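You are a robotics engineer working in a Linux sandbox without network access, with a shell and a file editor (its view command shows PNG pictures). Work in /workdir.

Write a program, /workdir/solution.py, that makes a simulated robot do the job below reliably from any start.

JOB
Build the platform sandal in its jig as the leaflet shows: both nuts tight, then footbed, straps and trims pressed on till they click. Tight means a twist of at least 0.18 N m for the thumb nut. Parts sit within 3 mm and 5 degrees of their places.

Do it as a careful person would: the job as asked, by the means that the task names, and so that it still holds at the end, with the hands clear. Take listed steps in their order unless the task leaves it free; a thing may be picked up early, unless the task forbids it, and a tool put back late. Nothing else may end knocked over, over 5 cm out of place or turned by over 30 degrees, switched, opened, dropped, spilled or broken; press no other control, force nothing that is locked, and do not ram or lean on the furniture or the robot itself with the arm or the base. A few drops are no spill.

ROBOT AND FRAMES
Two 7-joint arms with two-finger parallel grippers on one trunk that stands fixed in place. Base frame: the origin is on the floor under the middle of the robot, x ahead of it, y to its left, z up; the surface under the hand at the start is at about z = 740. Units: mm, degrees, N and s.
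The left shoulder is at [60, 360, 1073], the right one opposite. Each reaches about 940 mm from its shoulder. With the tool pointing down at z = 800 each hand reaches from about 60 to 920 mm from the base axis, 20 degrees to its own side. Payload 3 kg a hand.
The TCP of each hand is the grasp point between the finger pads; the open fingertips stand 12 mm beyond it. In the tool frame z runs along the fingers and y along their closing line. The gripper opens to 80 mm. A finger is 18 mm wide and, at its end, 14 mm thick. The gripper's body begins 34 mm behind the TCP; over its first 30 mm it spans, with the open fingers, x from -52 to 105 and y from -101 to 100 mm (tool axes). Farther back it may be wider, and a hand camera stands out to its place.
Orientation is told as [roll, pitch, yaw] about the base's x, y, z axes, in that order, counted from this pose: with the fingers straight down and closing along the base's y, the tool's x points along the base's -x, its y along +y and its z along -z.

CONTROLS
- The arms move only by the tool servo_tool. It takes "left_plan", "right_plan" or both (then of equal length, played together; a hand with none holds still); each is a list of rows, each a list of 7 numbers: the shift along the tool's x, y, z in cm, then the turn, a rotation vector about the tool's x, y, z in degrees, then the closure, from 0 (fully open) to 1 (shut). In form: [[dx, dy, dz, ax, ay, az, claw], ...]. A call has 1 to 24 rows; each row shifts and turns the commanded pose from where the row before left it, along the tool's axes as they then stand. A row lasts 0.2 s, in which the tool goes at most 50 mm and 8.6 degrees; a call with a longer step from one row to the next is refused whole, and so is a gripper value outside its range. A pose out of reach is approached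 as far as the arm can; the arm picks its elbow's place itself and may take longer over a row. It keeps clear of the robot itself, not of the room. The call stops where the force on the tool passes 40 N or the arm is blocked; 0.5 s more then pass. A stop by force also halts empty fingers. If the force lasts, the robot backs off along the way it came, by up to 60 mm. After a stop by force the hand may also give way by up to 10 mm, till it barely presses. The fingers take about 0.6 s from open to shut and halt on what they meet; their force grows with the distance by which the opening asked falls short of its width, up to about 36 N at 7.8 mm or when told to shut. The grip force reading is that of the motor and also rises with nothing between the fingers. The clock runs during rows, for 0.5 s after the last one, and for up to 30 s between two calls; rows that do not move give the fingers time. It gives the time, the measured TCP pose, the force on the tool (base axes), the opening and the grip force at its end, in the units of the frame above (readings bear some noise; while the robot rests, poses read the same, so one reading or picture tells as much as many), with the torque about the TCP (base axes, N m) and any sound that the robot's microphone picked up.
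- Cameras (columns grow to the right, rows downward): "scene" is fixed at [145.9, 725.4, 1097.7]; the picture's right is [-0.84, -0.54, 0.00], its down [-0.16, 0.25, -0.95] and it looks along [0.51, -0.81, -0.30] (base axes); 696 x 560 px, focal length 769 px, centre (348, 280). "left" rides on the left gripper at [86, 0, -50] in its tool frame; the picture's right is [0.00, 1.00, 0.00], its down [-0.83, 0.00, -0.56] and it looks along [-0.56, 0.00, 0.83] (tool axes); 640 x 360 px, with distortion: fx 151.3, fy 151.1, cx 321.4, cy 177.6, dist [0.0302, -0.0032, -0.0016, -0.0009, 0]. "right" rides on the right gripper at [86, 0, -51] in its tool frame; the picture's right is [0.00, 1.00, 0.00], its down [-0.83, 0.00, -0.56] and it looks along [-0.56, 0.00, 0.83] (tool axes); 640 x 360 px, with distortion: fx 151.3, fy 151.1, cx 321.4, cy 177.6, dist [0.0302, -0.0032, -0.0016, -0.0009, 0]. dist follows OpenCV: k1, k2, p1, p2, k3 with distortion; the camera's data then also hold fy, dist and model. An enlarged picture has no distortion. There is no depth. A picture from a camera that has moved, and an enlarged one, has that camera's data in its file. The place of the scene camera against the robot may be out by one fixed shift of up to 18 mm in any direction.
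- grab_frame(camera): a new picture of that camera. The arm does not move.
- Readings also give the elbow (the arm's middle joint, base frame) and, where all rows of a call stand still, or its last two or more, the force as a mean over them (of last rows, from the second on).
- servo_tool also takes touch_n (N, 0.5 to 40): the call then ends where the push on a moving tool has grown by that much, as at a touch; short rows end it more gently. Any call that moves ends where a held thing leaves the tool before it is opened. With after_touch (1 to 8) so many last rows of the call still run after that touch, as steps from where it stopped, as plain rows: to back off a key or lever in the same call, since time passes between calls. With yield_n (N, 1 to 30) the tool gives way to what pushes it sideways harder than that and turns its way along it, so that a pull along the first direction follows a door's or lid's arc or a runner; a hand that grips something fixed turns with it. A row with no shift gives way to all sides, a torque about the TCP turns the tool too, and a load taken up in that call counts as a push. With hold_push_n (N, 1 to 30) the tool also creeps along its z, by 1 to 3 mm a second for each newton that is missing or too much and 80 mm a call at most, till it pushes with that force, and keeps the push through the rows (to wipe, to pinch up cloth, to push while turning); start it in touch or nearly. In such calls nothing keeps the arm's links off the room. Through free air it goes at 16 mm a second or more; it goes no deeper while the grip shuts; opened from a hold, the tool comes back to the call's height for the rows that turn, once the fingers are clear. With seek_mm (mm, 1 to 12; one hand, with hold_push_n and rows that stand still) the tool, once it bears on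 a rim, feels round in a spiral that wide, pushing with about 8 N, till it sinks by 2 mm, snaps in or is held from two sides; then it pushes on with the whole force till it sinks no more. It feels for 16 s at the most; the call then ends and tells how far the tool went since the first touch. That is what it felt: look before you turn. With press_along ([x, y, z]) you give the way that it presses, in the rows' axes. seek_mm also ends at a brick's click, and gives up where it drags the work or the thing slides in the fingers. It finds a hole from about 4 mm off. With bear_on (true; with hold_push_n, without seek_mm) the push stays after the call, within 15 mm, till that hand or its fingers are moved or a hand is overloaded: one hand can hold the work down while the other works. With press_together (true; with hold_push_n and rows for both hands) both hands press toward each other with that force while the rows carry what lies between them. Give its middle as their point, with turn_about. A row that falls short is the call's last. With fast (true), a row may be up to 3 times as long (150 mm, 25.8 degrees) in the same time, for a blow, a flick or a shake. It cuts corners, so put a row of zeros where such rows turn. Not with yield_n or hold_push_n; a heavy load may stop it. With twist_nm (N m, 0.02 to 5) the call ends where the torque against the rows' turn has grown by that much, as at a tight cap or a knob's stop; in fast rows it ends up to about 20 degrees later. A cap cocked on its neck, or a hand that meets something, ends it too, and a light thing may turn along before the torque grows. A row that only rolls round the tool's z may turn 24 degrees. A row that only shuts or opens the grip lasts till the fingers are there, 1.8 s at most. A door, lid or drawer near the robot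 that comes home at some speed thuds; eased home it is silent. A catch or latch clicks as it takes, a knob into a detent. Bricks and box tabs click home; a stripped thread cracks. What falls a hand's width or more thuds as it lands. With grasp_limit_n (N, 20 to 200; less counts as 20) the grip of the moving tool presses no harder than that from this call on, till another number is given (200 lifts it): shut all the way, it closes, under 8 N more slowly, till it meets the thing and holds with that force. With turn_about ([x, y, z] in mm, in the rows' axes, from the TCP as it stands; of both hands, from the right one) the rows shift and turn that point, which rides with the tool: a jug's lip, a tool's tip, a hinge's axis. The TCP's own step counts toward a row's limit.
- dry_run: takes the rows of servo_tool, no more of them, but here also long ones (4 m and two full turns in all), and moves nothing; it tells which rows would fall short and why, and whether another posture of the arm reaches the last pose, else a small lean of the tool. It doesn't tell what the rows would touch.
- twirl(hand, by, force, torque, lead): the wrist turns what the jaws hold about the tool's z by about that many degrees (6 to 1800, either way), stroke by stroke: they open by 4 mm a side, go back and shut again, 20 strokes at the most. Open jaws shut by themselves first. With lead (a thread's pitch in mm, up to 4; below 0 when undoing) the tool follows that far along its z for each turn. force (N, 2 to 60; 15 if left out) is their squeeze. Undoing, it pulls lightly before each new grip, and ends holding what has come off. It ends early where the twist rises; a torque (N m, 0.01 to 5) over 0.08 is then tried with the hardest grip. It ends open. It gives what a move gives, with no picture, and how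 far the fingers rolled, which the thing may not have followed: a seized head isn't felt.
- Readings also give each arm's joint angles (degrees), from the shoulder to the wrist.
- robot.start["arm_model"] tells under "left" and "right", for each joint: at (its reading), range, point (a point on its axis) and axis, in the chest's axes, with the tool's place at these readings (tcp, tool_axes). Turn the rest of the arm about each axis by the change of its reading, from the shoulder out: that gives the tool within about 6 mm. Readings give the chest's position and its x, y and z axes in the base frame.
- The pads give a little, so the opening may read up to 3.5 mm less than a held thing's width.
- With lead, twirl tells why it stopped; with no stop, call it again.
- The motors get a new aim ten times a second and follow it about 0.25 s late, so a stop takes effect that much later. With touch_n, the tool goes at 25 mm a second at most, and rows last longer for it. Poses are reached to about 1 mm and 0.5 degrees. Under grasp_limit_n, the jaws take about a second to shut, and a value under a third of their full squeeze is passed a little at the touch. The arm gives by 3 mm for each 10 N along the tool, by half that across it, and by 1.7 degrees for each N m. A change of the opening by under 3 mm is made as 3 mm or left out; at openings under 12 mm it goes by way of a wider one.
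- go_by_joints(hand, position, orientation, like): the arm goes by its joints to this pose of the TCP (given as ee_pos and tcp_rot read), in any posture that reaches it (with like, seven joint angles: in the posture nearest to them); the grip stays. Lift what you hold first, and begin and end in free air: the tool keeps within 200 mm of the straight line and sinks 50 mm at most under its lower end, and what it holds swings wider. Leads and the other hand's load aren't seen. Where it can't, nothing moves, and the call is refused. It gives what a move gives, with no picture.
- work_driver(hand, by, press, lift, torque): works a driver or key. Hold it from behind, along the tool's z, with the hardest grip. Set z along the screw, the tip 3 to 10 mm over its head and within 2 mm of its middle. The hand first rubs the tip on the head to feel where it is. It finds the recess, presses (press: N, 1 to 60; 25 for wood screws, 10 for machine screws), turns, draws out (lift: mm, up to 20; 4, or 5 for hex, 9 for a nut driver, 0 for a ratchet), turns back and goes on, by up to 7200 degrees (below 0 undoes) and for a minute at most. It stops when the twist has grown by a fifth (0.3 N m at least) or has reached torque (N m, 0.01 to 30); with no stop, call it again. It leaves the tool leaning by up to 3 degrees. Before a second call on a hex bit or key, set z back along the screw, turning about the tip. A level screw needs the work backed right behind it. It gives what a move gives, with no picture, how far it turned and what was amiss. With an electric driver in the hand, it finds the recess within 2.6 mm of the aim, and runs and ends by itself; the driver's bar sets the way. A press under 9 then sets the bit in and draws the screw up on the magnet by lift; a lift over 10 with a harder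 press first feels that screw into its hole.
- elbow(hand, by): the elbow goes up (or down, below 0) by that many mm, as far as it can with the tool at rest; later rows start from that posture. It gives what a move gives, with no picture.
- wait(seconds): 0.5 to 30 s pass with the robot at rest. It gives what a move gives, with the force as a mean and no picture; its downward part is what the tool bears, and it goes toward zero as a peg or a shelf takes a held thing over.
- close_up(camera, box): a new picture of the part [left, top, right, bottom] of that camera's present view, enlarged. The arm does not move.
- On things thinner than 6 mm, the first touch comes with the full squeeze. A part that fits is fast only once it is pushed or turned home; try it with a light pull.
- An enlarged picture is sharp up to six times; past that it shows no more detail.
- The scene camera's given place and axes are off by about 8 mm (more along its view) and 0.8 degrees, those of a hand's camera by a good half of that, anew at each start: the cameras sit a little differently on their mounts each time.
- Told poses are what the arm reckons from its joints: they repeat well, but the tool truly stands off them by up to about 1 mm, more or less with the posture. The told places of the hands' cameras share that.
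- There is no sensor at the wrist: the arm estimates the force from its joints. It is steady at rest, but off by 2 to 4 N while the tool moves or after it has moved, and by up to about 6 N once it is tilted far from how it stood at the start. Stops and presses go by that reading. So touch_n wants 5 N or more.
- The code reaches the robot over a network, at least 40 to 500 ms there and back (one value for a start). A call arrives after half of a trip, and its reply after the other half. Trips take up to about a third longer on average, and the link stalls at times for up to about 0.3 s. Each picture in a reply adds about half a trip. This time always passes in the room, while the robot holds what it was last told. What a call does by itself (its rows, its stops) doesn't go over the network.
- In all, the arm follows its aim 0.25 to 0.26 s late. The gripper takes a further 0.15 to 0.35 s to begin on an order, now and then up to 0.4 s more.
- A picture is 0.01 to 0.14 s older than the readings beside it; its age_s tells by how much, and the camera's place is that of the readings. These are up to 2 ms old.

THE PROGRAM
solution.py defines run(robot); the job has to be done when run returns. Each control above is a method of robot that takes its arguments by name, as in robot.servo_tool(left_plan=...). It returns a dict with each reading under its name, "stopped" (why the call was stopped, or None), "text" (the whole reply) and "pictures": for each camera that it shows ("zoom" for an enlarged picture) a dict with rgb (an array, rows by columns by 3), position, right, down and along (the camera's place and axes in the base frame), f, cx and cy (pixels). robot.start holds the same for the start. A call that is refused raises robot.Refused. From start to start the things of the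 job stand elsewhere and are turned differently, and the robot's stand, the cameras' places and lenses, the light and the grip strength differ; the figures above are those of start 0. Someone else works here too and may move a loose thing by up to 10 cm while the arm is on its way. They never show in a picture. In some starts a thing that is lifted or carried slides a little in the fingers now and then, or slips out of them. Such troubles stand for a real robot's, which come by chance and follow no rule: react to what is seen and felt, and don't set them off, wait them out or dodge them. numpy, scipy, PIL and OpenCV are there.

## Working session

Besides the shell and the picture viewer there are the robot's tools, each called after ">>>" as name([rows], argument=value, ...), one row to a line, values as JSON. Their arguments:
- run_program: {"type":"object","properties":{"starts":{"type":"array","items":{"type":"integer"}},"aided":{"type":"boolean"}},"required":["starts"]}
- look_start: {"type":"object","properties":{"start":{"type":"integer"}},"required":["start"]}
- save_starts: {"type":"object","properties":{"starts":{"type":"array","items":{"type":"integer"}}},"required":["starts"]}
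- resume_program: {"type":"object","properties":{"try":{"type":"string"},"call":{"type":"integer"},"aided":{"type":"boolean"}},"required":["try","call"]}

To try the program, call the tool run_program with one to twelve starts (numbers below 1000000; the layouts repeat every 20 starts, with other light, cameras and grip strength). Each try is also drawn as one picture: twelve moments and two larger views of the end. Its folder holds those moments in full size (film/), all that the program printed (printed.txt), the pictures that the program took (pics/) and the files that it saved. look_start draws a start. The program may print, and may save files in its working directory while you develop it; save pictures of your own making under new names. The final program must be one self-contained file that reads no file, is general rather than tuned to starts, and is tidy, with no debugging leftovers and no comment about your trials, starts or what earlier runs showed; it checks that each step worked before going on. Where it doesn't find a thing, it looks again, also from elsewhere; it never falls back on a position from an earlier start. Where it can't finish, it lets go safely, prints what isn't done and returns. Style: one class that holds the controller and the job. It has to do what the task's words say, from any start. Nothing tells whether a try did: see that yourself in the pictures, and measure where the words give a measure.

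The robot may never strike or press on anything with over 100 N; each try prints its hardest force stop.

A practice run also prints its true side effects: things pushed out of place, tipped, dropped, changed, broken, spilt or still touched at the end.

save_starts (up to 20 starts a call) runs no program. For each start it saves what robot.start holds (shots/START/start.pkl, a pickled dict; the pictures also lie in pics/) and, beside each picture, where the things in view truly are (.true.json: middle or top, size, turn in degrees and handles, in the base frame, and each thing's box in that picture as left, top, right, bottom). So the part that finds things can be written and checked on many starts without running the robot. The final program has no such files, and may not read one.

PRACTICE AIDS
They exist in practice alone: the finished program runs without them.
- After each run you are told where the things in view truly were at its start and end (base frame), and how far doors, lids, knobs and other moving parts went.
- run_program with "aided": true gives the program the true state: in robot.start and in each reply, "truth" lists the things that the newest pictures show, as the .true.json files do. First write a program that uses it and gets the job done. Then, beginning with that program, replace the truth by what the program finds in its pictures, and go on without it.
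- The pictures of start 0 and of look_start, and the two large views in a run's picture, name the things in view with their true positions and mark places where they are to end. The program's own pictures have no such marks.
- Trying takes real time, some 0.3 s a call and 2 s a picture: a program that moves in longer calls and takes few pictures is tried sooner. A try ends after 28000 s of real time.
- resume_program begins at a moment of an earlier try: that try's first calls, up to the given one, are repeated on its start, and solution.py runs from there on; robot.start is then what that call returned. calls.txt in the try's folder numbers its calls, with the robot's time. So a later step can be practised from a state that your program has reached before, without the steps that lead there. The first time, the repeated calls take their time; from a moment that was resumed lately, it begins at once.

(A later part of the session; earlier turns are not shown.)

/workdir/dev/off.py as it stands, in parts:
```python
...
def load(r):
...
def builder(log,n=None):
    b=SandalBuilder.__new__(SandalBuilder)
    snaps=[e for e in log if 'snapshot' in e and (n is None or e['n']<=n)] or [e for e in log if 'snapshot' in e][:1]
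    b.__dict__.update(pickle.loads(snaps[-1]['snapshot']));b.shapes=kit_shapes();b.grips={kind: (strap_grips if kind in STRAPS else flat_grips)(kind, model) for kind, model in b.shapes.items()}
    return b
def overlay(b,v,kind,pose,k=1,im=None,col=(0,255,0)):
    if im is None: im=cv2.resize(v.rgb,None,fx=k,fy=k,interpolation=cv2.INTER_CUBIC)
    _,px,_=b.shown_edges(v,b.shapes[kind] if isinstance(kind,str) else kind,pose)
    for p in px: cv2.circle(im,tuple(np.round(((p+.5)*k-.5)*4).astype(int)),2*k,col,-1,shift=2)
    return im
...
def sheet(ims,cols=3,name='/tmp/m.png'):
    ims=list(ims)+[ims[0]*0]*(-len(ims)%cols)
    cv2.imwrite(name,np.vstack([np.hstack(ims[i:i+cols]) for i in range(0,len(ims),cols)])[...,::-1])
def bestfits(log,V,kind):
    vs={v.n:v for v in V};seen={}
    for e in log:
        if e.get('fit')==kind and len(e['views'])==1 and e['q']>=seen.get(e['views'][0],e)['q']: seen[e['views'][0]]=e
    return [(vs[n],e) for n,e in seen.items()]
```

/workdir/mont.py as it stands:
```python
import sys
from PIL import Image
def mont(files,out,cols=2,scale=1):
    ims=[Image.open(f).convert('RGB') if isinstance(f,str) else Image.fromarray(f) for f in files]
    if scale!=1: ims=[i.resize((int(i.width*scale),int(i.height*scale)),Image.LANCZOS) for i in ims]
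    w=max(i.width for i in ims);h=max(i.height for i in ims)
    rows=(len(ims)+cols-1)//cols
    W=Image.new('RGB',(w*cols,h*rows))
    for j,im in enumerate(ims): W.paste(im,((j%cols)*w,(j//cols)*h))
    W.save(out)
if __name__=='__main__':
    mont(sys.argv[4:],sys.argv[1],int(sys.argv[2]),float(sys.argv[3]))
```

View /workdir/runs/033_start99/film.png

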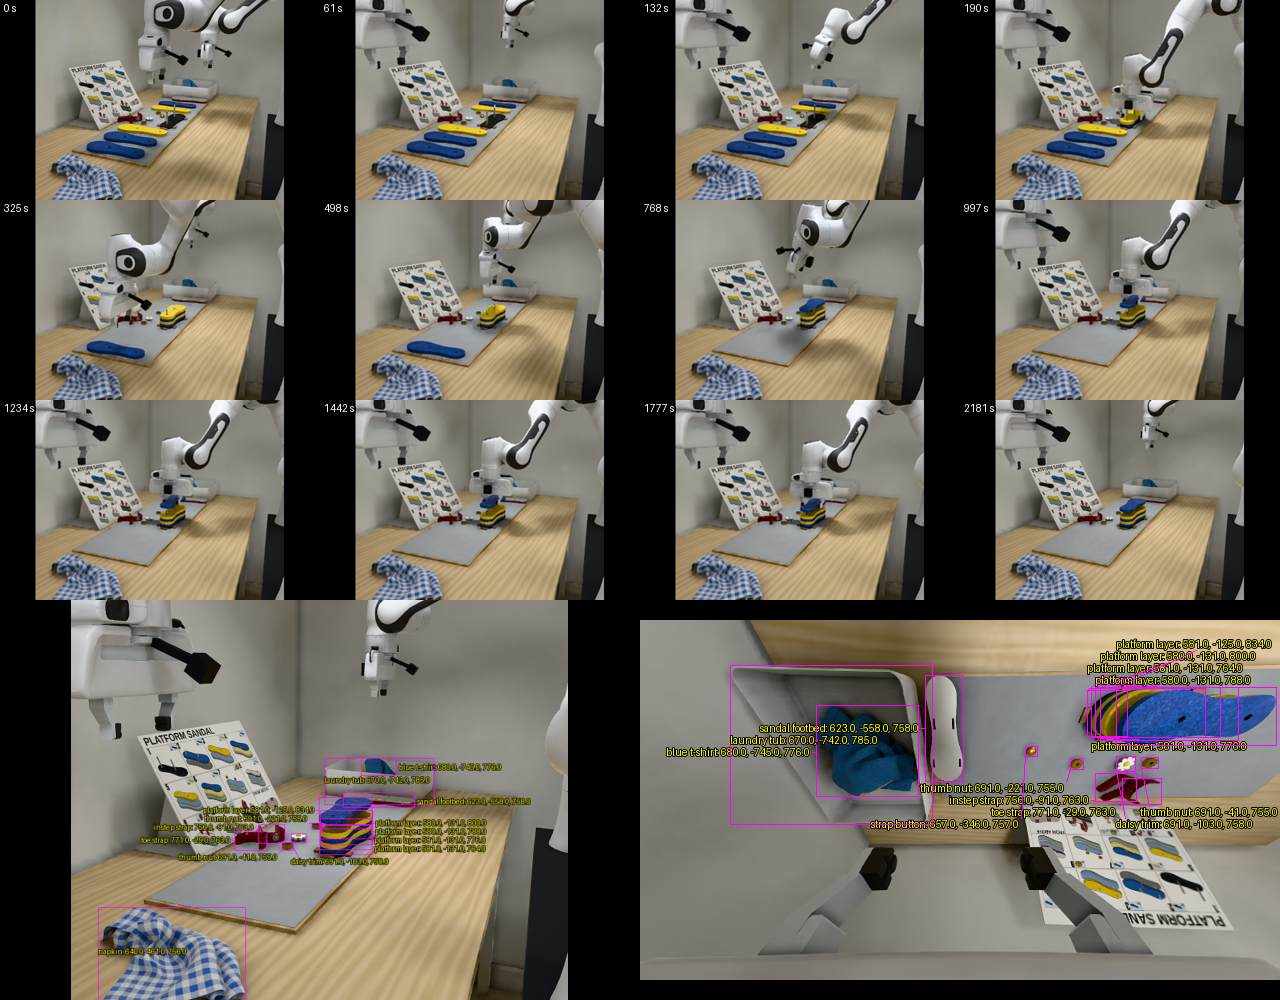

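```bash
cd /workdir/dev; cat > /tmp/a.py <<'E'
from off import *
log,V=load('033_start99')
ims=[]
for v in V:
    if 183<=v.n<=215 or v.n in (311,) or 380<=v.n<=392:
        L=[t for t in v.truth if 'layer' in t['name'] or 'outsole' in t['name'] or 'board' in t['name']]
        print(v.n,v.hand,v.tag[-25:],v.tool[:3,3],[(t['name'][-5:],t['centre'],t['yaw'],t['tilt']) for t in L if t['centre'][2]>795 or 'layer' not in t['name']])
        ims.append(cv2.resize(v.rgb,None,fx=.66,fy=.66))
sheet(ims[:12],3)
b=builder(log,186);print(b.sandal,b.board[:3,3],b.bias)
for e in log:
    if 'reply' in e and 197<e['n']<208 and e['control']=='servo_tool':
        r=e['reply'];print(e['n'],r['left_ee_pos'],r['left_tcp_rot'],r['left_ft_force'],r['left_ft_torque'],r['left_joint angles'],r['left_elbow'],len(e['args']['left_plan']))
E
python - < /tmp/a.py; awk '/STEP 4/{f++} f>=2' ../runs/033_start99/notes.txt | grep -v "inspect\|! servo_tool  stopped in row . (.* hand): the force on the tool passed" | cut -c1-150 | head -40
```

```text
186 left t/finish/sits/sight/sight [ 577.4 -137.2  924.8] [('layer', [580.0, -129.0, 800.0], -90.0, 0), ('tsole', [580.0, -129.0, 789.0], -90.0, 0), ('board', [655.0, -130.0, 748.0], -90.0, 0)]
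189 left reach_for/inspect/inspect [626.3 269.6 865.8] [('layer', [580.0, -129.0, 800.0], -90.0, 0), ('board', [655.0, -130.0, 748.0], -90.0, 0)]
191 left reach_for/inspect/inspect [624.5 268.7 809. ] [('layer', [580.0, -129.0, 800.0], -90.0, 0), ('board', [655.0, -130.0, 748.0], -90.0, 0)]
195 left ake/check_load/check_load [624.7 268.9 793.9] [('layer', [580.0, -129.0, 800.0], -90.0, 0), ('board', [655.0, -130.0, 748.0], -90.0, 0)]
197 left _up/check_load/check_load [581.  -95.8 857. ] [('layer', [580.0, -129.0, 800.0], -90.0, 0), ('layer', [582.0, -125.0, 849.0], -90.0, 0), ('tsole', [580.0, -129.0, 789.0], -90.0, 0), ('board', [655.0, -130.0, 748.0], -90.0, 0)]
202 left _up/check_load/check_load [581.1 -96.7 857.7] [('layer', [581.0, -130.0, 800.0], -90.0, 0), ('layer', [582.0, -126.0, 851.0], -90.0, 0), ('tsole', [580.0, -130.0, 789.0], -90.0, 0), ('board', [655.0, -130.0, 748.0], -90.0, 0)]
208 left _up/check_load/check_load [581.3 -96.5 857.1] [('layer', [580.0, -130.0, 800.0], -90.0, 0), ('layer', [582.0, -126.0, 853.0], -90.0, 0), ('tsole', [580.0, -130.0, 789.0], -90.0, 0), ('board', [655.0, -130.0, 748.0], -90.0, 0)]
214 left _up/check_load/check_load [580.9 -96.  856.4] [('layer', [581.0, -130.0, 800.0], -90.0, 0), ('layer', [581.0, -125.0, 851.0], -90.0, 0), ('tsole', [580.0, -130.0, 789.0], -90.0, 0), ('board', [655.0, -130.0, 748.0], -90.0, 0)]
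311 left _up/check_load/check_load [581.2 -97.  854.2] [('layer', [581.0, -130.0, 800.0], -90.0, 0), ('layer', [582.0, -126.0, 853.0], -90.0, 4), ('tsole', [581.0, -131.0, 789.0], -90.0, 0), ('board', [655.0, -130.0, 748.0], -90.0, 0)]
387 left t/finish/sits/sight/sight [ 577.6 -136.5  937.1] [('layer', [581.0, -131.0, 800.0], -90.0, 0), ('layer', [581.0, -123.0, 834.0], -90.0, 0), ('tsole', [581.0, -131.0, 789.0], -90.0, 0), ('board', [655.0, -130.0, 748.0], -90.0, 0)]
390 left t/finish/sits/sight/sight [ 585.8 -135.   937.4] [('layer', [581.0, -131.0, 800.0], -90.0, 0), ('layer', [581.0, -123.0, 834.0], -90.0, 0), ('tsole', [581.0, -131.0, 789.0], -90.0, 0), ('board', [655.0, -130.0, 748.0], -90.0, 0)]
[[   0.     1.     0.   580.6]
 [  -1.     0.     0.  -126.2]
 [   0.     0.     1.   750.3]
 [   0.     0.     0.     1. ]] [ 579.7 -129.7  750.3] {'left': array([ 0.1, -0.5, -0.2]), 'right': array([-0.1,  0.5,  0.2])}
198 [580.6, -96.3, 845.6] [0.2, 0.0, -89.9] [0.6, -1.3, 1.4] [0.1, 0.12, 0.07] [14.3, 46.7, 32.7, 91.5, -30.6, 50.9, -31.5] [317.8, 248.0, 1238.9] 3
199 [580.1, -96.5, 831.4] [0.1, 0.0, -90.0] [-7.7, 5.4, 17.0] [-0.07, 0.09, -0.11] [14.8, 48.0, 31.9, 91.2, -31.1, 49.7, -31.3] [321.0, 246.2, 1232.0] 4
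200 [581.0, -96.1, 849.0] [0.1, 0.1, -89.9] [-1.8, -0.8, -0.3] [0.11, -0.12, -0.05] [14.3, 46.4, 32.6, 91.4, -30.2, 51.2, -31.7] [317.0, 249.0, 1241.2] 3
201 [581.0, -96.2, 857.9] [0.1, 0.0, -89.9] [-0.1, 0.7, 0.7] [0.0, -0.04, 0.03] [14.0, 45.5, 33.0, 91.6, -29.7, 51.9, -32.0] [314.9, 249.9, 1244.9] 1
203 [579.7, -95.1, 845.8] [-0.3, -0.1, -90.4] [0.0, 0.2, -0.2] [0.04, -0.08, 0.0] [14.1, 46.6, 32.8, 91.7, -30.0, 51.0, -32.5] [317.8, 249.1, 1240.1] 3
204 [579.4, -95.2, 829.7] [-0.3, 0.0, -89.9] [-1.4, -0.9, 1.6] [0.12, -0.12, 0.03] [14.8, 48.1, 31.8, 91.3, -30.6, 49.8, -31.6] [322.1, 246.1, 1232.0] 5
205 [578.7, -95.1, 824.5] [-0.3, 0.0, -90.0] [-1.0, -1.2, 1.1] [0.16, -0.12, 0.07] [15.0, 48.5, 31.5, 91.4, -30.8, 49.2, -31.5] [323.1, 245.0, 1230.0] 5
206 [580.6, -95.2, 846.2] [-0.3, 0.0, -89.9] [-0.3, -0.7, -0.6] [0.04, -0.02, 0.09] [14.4, 46.6, 32.4, 91.4, -29.7, 51.1, -32.2] [318.0, 248.0, 1240.0] 4
207 [581.2, -96.0, 857.3] [-0.3, 0.0, -89.9] [1.5, 1.7, -0.8] [-0.08, 0.15, 0.04] [14.2, 45.6, 32.8, 91.3, -29.1, 52.1, -32.5] [314.8, 250.0, 1245.0] 1
311 t481 STEP 4 blue layer AGAIN
312 t484 set_down [625. 269. 764.  -0.  -0.  -0.]
314 t489   feel 6 False [-0.9  0.2  0. ] [-0.5, -0.5, 1.9] None
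321 t498   sight blue layer q0.00 [ 1.1 -1.   0.2] [-0.4  0.3 -1. ]
322 t498   sight blue layer q0.00 [-0.3 -1.7 -0.9] [-1.6  0.6 -0.9]
323 t498   sight blue layer q0.00 [-0.3  0.7  0.6] [-0.5 -0.5 -1.7]
324 t498   sight blue layer q0.00 [-0.8  0.9 -1.6] [ 0.4 -0.8 -1.5]
325 t498   sight blue layer q0.00 [0.  1.4 0.7] [ 0.4 -0.3 -3.3]
360 t558 survey [('but', 654, -346, 756, 0.85), ('ins', 754, -88, 763, 0.92), ('foo', 622, -557, 759, 0.89), ('dai', 688, -103, 756, 0.79), ('blu', 65
368 t577   feel 10 False [ 0.8 -0.9 -0.1] [-0.5, -1.4, 1.2] None
368 t577 take blue layer left w 57 [623. 269. 764.   0.  -0.   0.] cost 4.1
371 t581   load q0.86/0.86 [ 0.9 -0.3 -0.2] [ 0.3 -0.1 -0. ] gap 55.5
373 t585   load q0.87/0.87 [-0.  -0.1  0.1] [-0.4  0.   0. ] gap 55.5
375 t588   feel 6 True [ 0.8 -0.3 10.9] [-2.4, 0.5, 6.8] None
375 t588    hop 0 [0. 0. 0.] [ -0.3   0.7 -20.9] 20.9 False inf
378 t590   load q0.87/0.87 [0.  0.1 0. ] [-0.1 -0.  -0.1] gap 55.5
380 t594   feel 6 False [-0.2  0.6  0.4] [-0.4, -1.1, 3.4] None
380 t594    hop 1 [ 0.4 -0.5  0. ] [  1.1  -0.7 -10.4] 10.4 False inf
381 t596   feel 14 False [0.  0.3 2.7] [-0.6, -0.9, 1.5] None
387 t602   sight blue layer q0.34 [-1.4  1.3  1.6] [-0.1 -0.2  0.4]
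390 t605   sight blue layer q0.44 [2.2 0.4 0.2] [-0.6 -0.4 -0.4]
390 t605 TROUBLE ['attempt', 'carry_out', 'carry_out', 'finish'] Trouble('the blue layer does not sit as it should')
390 t605 STEP 4 blue layer AGAIN
397 t612   sight blue layer q0.47 [2.8 0.6 0.1] [-1.7 -1.7 -0.7]
398 t612   sight blue layer q0.43 [ 2.7 -0.   1.9] [-1.7 -0.3 -0.2]
399 t612   sight blue layer q0.63 [1.4 0.1 5.8] [-1.5 -1.7 -0.7]
400 t612   sight blue layer q0.87 [0.2 2.2 4.6] [-0.1  0.6 -0.4]
401 t612   sight blue layer q0.88 [ 0.1  2.2 -0.8] [ 0.   0.6 -0.3]
442 t685 survey [('but', 655, -345, 756, 0.92), ('nut', 688, -220, 755, 0.86), ('ins', 754, -89, 763, 0.9), ('dai', 688, -102, 756, 0.81), ('nut', 688
448 t700   feel 10 False [ 0.4 -1.2  0.4] [-0.8, -1.3, 0.0] None
448 t700 take blue layer right w 57 [581. -93. 842.   0.  -0.  90.] cost 2.6
451 t704   load q0.90/0.90 [-0.4 -0.2  0.2] [ 0.4 -0.5  0.2] gap 55.5
453 t705   load q0.91/0.91 [-0. -0.  0.] [ 0. -0.  0.] gap 55.5
455 t708   feel 6 True [0.3 0.1 9.1] [-0.1, 0.2, -0.2] None
455 t708    hop 0 [0. 0. 0.] [  0.1  -0.2 -19.1] 19.1 False inf
458 t711   load q0.91/0.91 [ 0.   0.  -0.1] [-0.  -0.4 -0. ] gap 55.5
460 t715   feel 6 False [-0.1  0.4  0.4] [-5.6, -4.4, 17.6] None
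460 t715    hop 1 [-0.4  0.5 -0. ] [ -0.7   0.6 -10.4] 10.4 False inf
463 t718   load q0.91/0.91 [ 0.1 -0.  -0.5] [ 0.2 -0.6 -0. ] gap 55.5
465 t722   feel 6 False [-0.9  0.6 -0.2] [-10.0, -6.2, 25.5] None
```

View /tmp/m.png

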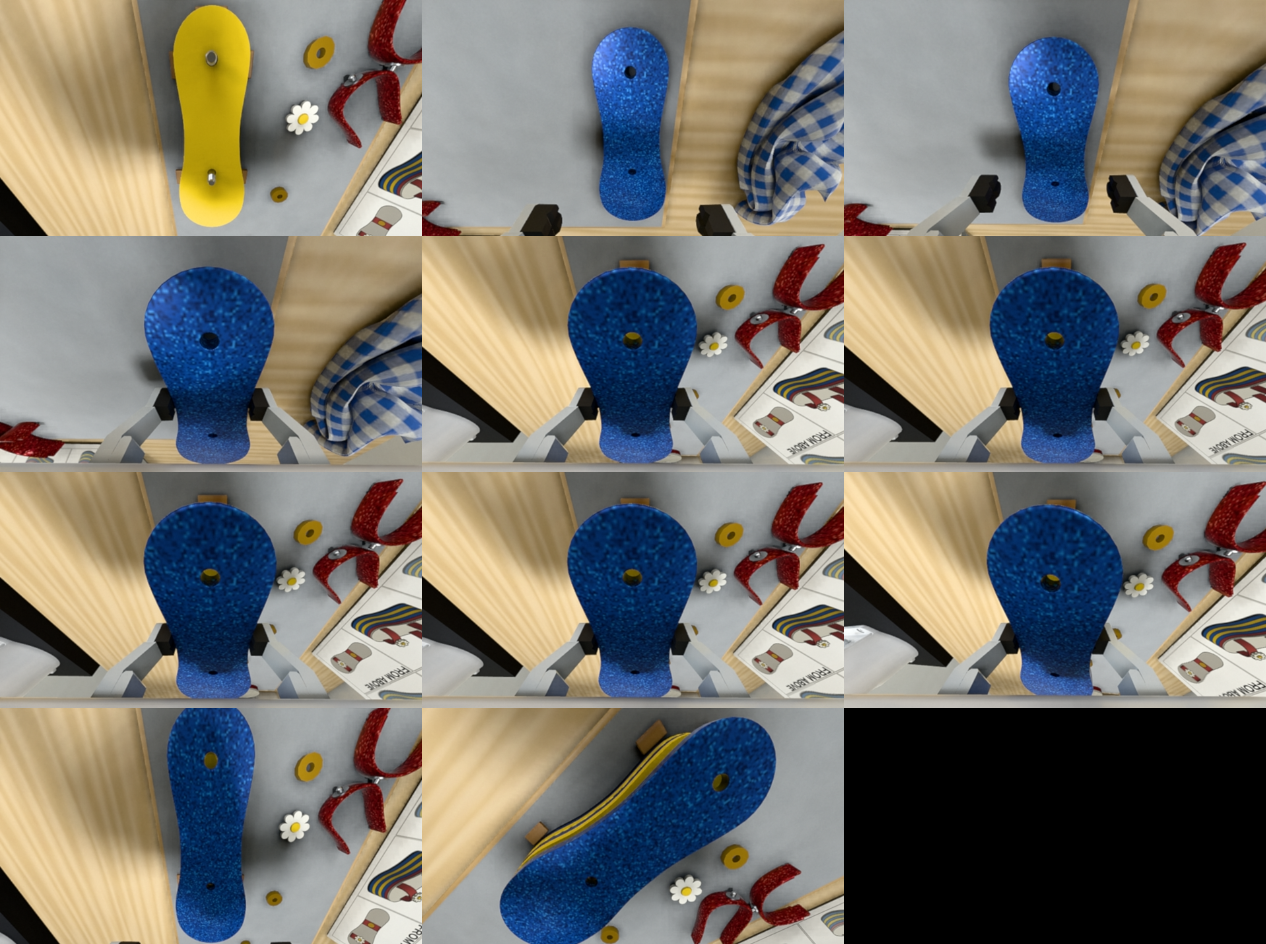

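```bash
cd /workdir/dev; grep -B60 -m1 "STEP 4" ../runs/033_start99/notes.txt | grep "sight\|hop\|STEP" | cut -c1-150; cat > /tmp/a.py <<'E'
from off import *
log,V=load('033_start99')
b=builder(log,180)
ims=[]
for v,e in bestfits(log,V,'yellow layer'):
    if 'sits' in v.tag and v.n<200:
        b.lens[v.hand]=v.lens
        ims+= [overlay(b,v,'yellow layer',e['guess'],col=(255,0,0)),overlay(b,v,'yellow layer',e['pose'])]
sheet(ims,2)
E
python - < /tmp/a.py; echo; awk '/STEP 8/{f++} f>=1' ../runs/033_start97/notes.txt | grep -v "inspect\|feel" | cut -c1-150 | head -70
```

```text
0 t0 STEP 0 blue layer 
97 t154    hop 0 [0. 0. 0.] [  0.6   0.1 -58.6] 58.6 False inf
103 t163   sight blue layer q0.85 [ 0.5 -0.4 -0.6] [0.3 0.1 0.1]
103 t163 STEP 1 yellow layer 
116 t184    hop 0 [0. 0. 0.] [ -0.1  -0.5 -46.1] 46.1 False inf
122 t193   sight yellow layer q0.85 [ 0.2  0.7 -0.4] [ 0.3  0.  -0.1]
122 t193 STEP 2 blue layer 
136 t216    hop 0 [0. 0. 0.] [ -0.4   0.2 -44.6] 44.6 False inf
141 t222    hop 1 [ 0.4 -0.5  0. ] [  0.8  -0.7 -34.2] 34.2 False inf
147 t229   sight blue layer q0.84 [-0.2  0.2 -0.9] [-0.2  0.1  0.1]
147 t229 STEP 3 yellow layer 
175 t304    hop 0 [0. 0. 0.] [  0.3   0.8 -32.7] 32.7 False inf
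180 t310    hop 1 [ 0.4 -0.5  0. ] [  0.6  -0.9 -22.3] 22.3 False inf
186 t317   sight yellow layer q0.89 [ 0.8  3.4 -0.2] [-0.1  0.   0.1]
186 t317 STEP 4 blue layer 

422 t943 STEP 8 toe strap 
428 t955 take toe strap right w 3 [824. -27. 772.  12. -16. 218.] cost 16.0
431 t957   load q0.46/0.56 [-0.8  0.1 -0.9] [-0.6  0.   0.9] gap 5.4
431 t957 set_down [657. 109. 772.  15.  14. -47.]
443 t987 take toe strap right w 69.99977658793351 [668. 133. 765.  -4. -45. 175.] cost 8.0
446 t990   load q0.86/0.86 [ 1.2  0.3 -0.8] [ 0.6 -0.  -0.2] gap 68.8
448 t995   sight footbed q0.78 [ 0.1  0.7 -0.4] [-0. -0. -0.]
450 t996   load q0.76/0.79 [0.1 0.  0. ] [-0.1 -0.1 -0.2] gap 68.8
452 t1000    hop 0 [0. 0. 0.] [-1.2  0.2 -2.1] 2.3 False inf
453 t1002    press 12 -0.2999999999999545 [-4.5, -1.6, 13.1] None
454 t1004    ! servo_tool snap 
454 t1004    press 20 -1.2999999999999545 [-7.3, -4.6, 20.1] snap
461 t1016   sight footbed q0.73 [-0.1 -1.2 -0.2] [ 0.3 -0.3  0.2]
462 t1016   sight toe strap q0.89 [-0.2  0.3  0.8] [-0.4  0.1  0.6]
462 t1016 STEP 9 instep strap 
469 t1034 take instep strap right w 3 [ 807. -143.  773.    0.   -0.  139.] cost 8.0
472 t1036   load q0.67/0.81 [ 0.1  0.  -1.5] [ 1.2 -0.6  0.2] gap 3.2
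472 t1036 set_down [ 519. -161.  763.   -0.    0.   24.]
484 t1063 take instep strap left w 54.90333706689559 [ 500. -196.  755.   22.  -39. -150.] cost 5.0
487 t1066   load q0.62/0.65 [ 0.6  0.1 -0.2] [ 0.4 -0.   0.8] gap 55.1
489 t1072   sight footbed q0.74 [-1.1 -0.6 -0.9] [ 0.   0.  -0.1]
491 t1074   load q0.61/0.63 [ 0.5 -0.4 -1.2] [ 0.4 -0.   0.3] gap 55.1
493 t1077    hop 0 [0. 0. 0.] [-6.8 -0.  -7.7] 10.2 False inf
496 t1079   load q0.56/0.61 [ 0.1 -0.  -1.4] [ 0.9  0.  -0.2] gap 55.1
498 t1082    hop 1 [ 0.3 -0.5 -0.3] [-7.9 -0.2 -8.8] 11.8 False inf
501 t1084   load q0.56/0.58 [-0.1  0.1 -0.7] [ 0.3 -0.  -0.2] gap 55.1
503 t1086    hop 2 [-0.6  0.1  0.6] [-9.7  0.2 -7.7] 12.3 False inf
506 t1088   load q0.58/0.58 [ 0.   0.1 -0.3] [-0.2 -0.  -0.5] gap 55.1
509 t1092    hop 3 [ 0.6  0.7 -0.6] [-7.9  1.  -9.7] 12.5 False inf
512 t1095   load q0.59/0.62 [ 0.1  0.  -0. ] [ 0.  -0.  -0.1] gap 55.1
515 t1099    hop 4 [-0.2 -1.3  0.1] [-9.5 -0.9 -8.3] 12.5 False inf
518 t1100   load q0.60/0.60 [-0.   0.1  0. ] [ 0.1 -0.  -0. ] gap 55.1
521 t1105    hop 5 [-0.5  1.2  0.6] [-9.4  1.2 -8.7] 12.8 False inf
524 t1106   load q0.59/0.62 [ 0.1 -0.1 -0.2] [-0.1 -0.  -0. ] gap 55.1
527 t1111    hop 6 [ 1.1 -0.4 -1.1] [ -7.6   0.7 -10.2] 12.6 False inf
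530 t1112   load q0.58/0.58 [ 0. -0. -0.] [0. 0. 0.] gap 55.1
532 t1115    hop 7 [-1.1 -0.8  1.1] [-10.1  -0.6  -7.5] 12.4 False inf
535 t1117   sight footbed q0.74 [-1.  -0.3 -1.3] [ 0.   0.  -0.2]
537 t1118   load q0.59/0.61 [ 0.1 -0.1 -0. ] [-0.2  0.  -0.1] gap 55.1
540 t1123    hop 8 [ 0.5  1.7 -0.4] [-8.6  1.6 -9.2] 12.6 False inf
543 t1125   load q0.59/0.61 [ 0.   0.  -0.1] [ 0.  0. -0.] gap 55.1
546 t1129    hop 9 [ 0.5 -1.8 -0.6] [-8.7 -1.7 -9.5] 12.9 False inf
549 t1131   load q0.60/0.61 [-0.1  0.   0. ] [ 0.   0.  -0.1] gap 55.1
552 t1135    hop 10 [-1.3  0.8  1.3] [-10.3   1.4  -8.2] 13.1 False inf
555 t1137   load q0.59/0.62 [ 0.1 -0.1 -0.1] [-0.2  0.  -0.1] gap 55.1
558 t1141    hop 11 [ 1.5  0.7 -1.4] [ -7.6   1.3 -10.7] 13.0 False inf
561 t1143   load q0.57/0.63 [ 0.1 -0.   0. ] [-0.  0.  0.] gap 55.1
563 t1146    hop 12 [-0.8 -2.   0.8] [-9.6 -1.8 -8.1] 12.5 False inf
566 t1148   load q0.58/0.59 [-0.1 -0.  -0.1] [-0.   0.  -0.1] gap 55.1
569 t1152    hop 13 [-0.3  2.3  0.4] [-9.8  2.5 -8.5] 13.0 False inf
572 t1153   load q0.57/0.61 [ 0.1 -0.  -0. ] [-0.  0. -0.] gap 55.1
575 t1157    hop 14 [ 1.4 -1.4 -1.4] [-5.8 -1.3 -9.7] 10.9 False inf
578 t1159   load q0.58/0.62 [0.1 0.  0.1] [0.2 0.  0. ] gap 55.1
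581 t1163    hop 15 [-1.8 -0.3  1.8] [-10.1   0.6  -7.7] 12.6 False inf
584 t1165   sight footbed q0.74 [-1.1 -0.6 -1.1] [ 0.  -0.  -0.2]
586 t1166   load q0.58/0.63 [-0.1 -0.  -0. ] [0.1 0.  0. ] gap 55.1
588 t1169    hop 16 [0. 0. 0.] [-8.3  0.8 -9.4] 12.5 False inf
591 t1171   load q0.57/0.64 [ 0. -0.  0.] [0. 0. 0.] gap 55.1
593 t1174    hop 17 [ 0.  -0.6 -0. ] [-9.2 -0.6 -8.5] 12.5 False inf
596 t1176   load q0.57/0.62 [ 0.  -0.  -0.1] [-0.   0.  -0.1] gap 55.1
599 t1180    hop 18 [-0.4  0.6  0.5] [-9.4  1.1 -8.3] 12.5 False inf
602 t1182   load q0.56/0.63 [ 0.  0. -0.] [-0.   0.  -0.1] gap 55.1
605 t1186    hop 19 [ 0.8 -0.  -0.8] [-7.9  0.7 -9.9] 12.6 False inf
608 t1187   load q0.55/0.62 [-0.  0. -0.] [0.2 0.  0.1] gap 55.1
610 t1190    hop 20 [-0.7 -0.8  0.7] [-9.3 -0.5 -8.2] 12.3 False inf
613 t1192   load q0.56/0.63 [-0.   0.  -0.1] [-0.   0.  -0.1] gap 55.1
616 t1196    hop 21 [ 0.2  1.4 -0.1] [-8.7  2.4 -9.2] 12.7 False inf
619 t1198   load q0.56/0.63 [-0. -0.  0.] [-0.1  0.  -0. ] gap 55.1
622 t1202    hop 22 [ 0.6 -1.3 -0.7] [-8.3 -0.7 -9.4] 12.5 False inf
625 t1205   load q0.58/0.63 [ 0. -0.  0.] [0. 0. 0.] gap 55.1
```

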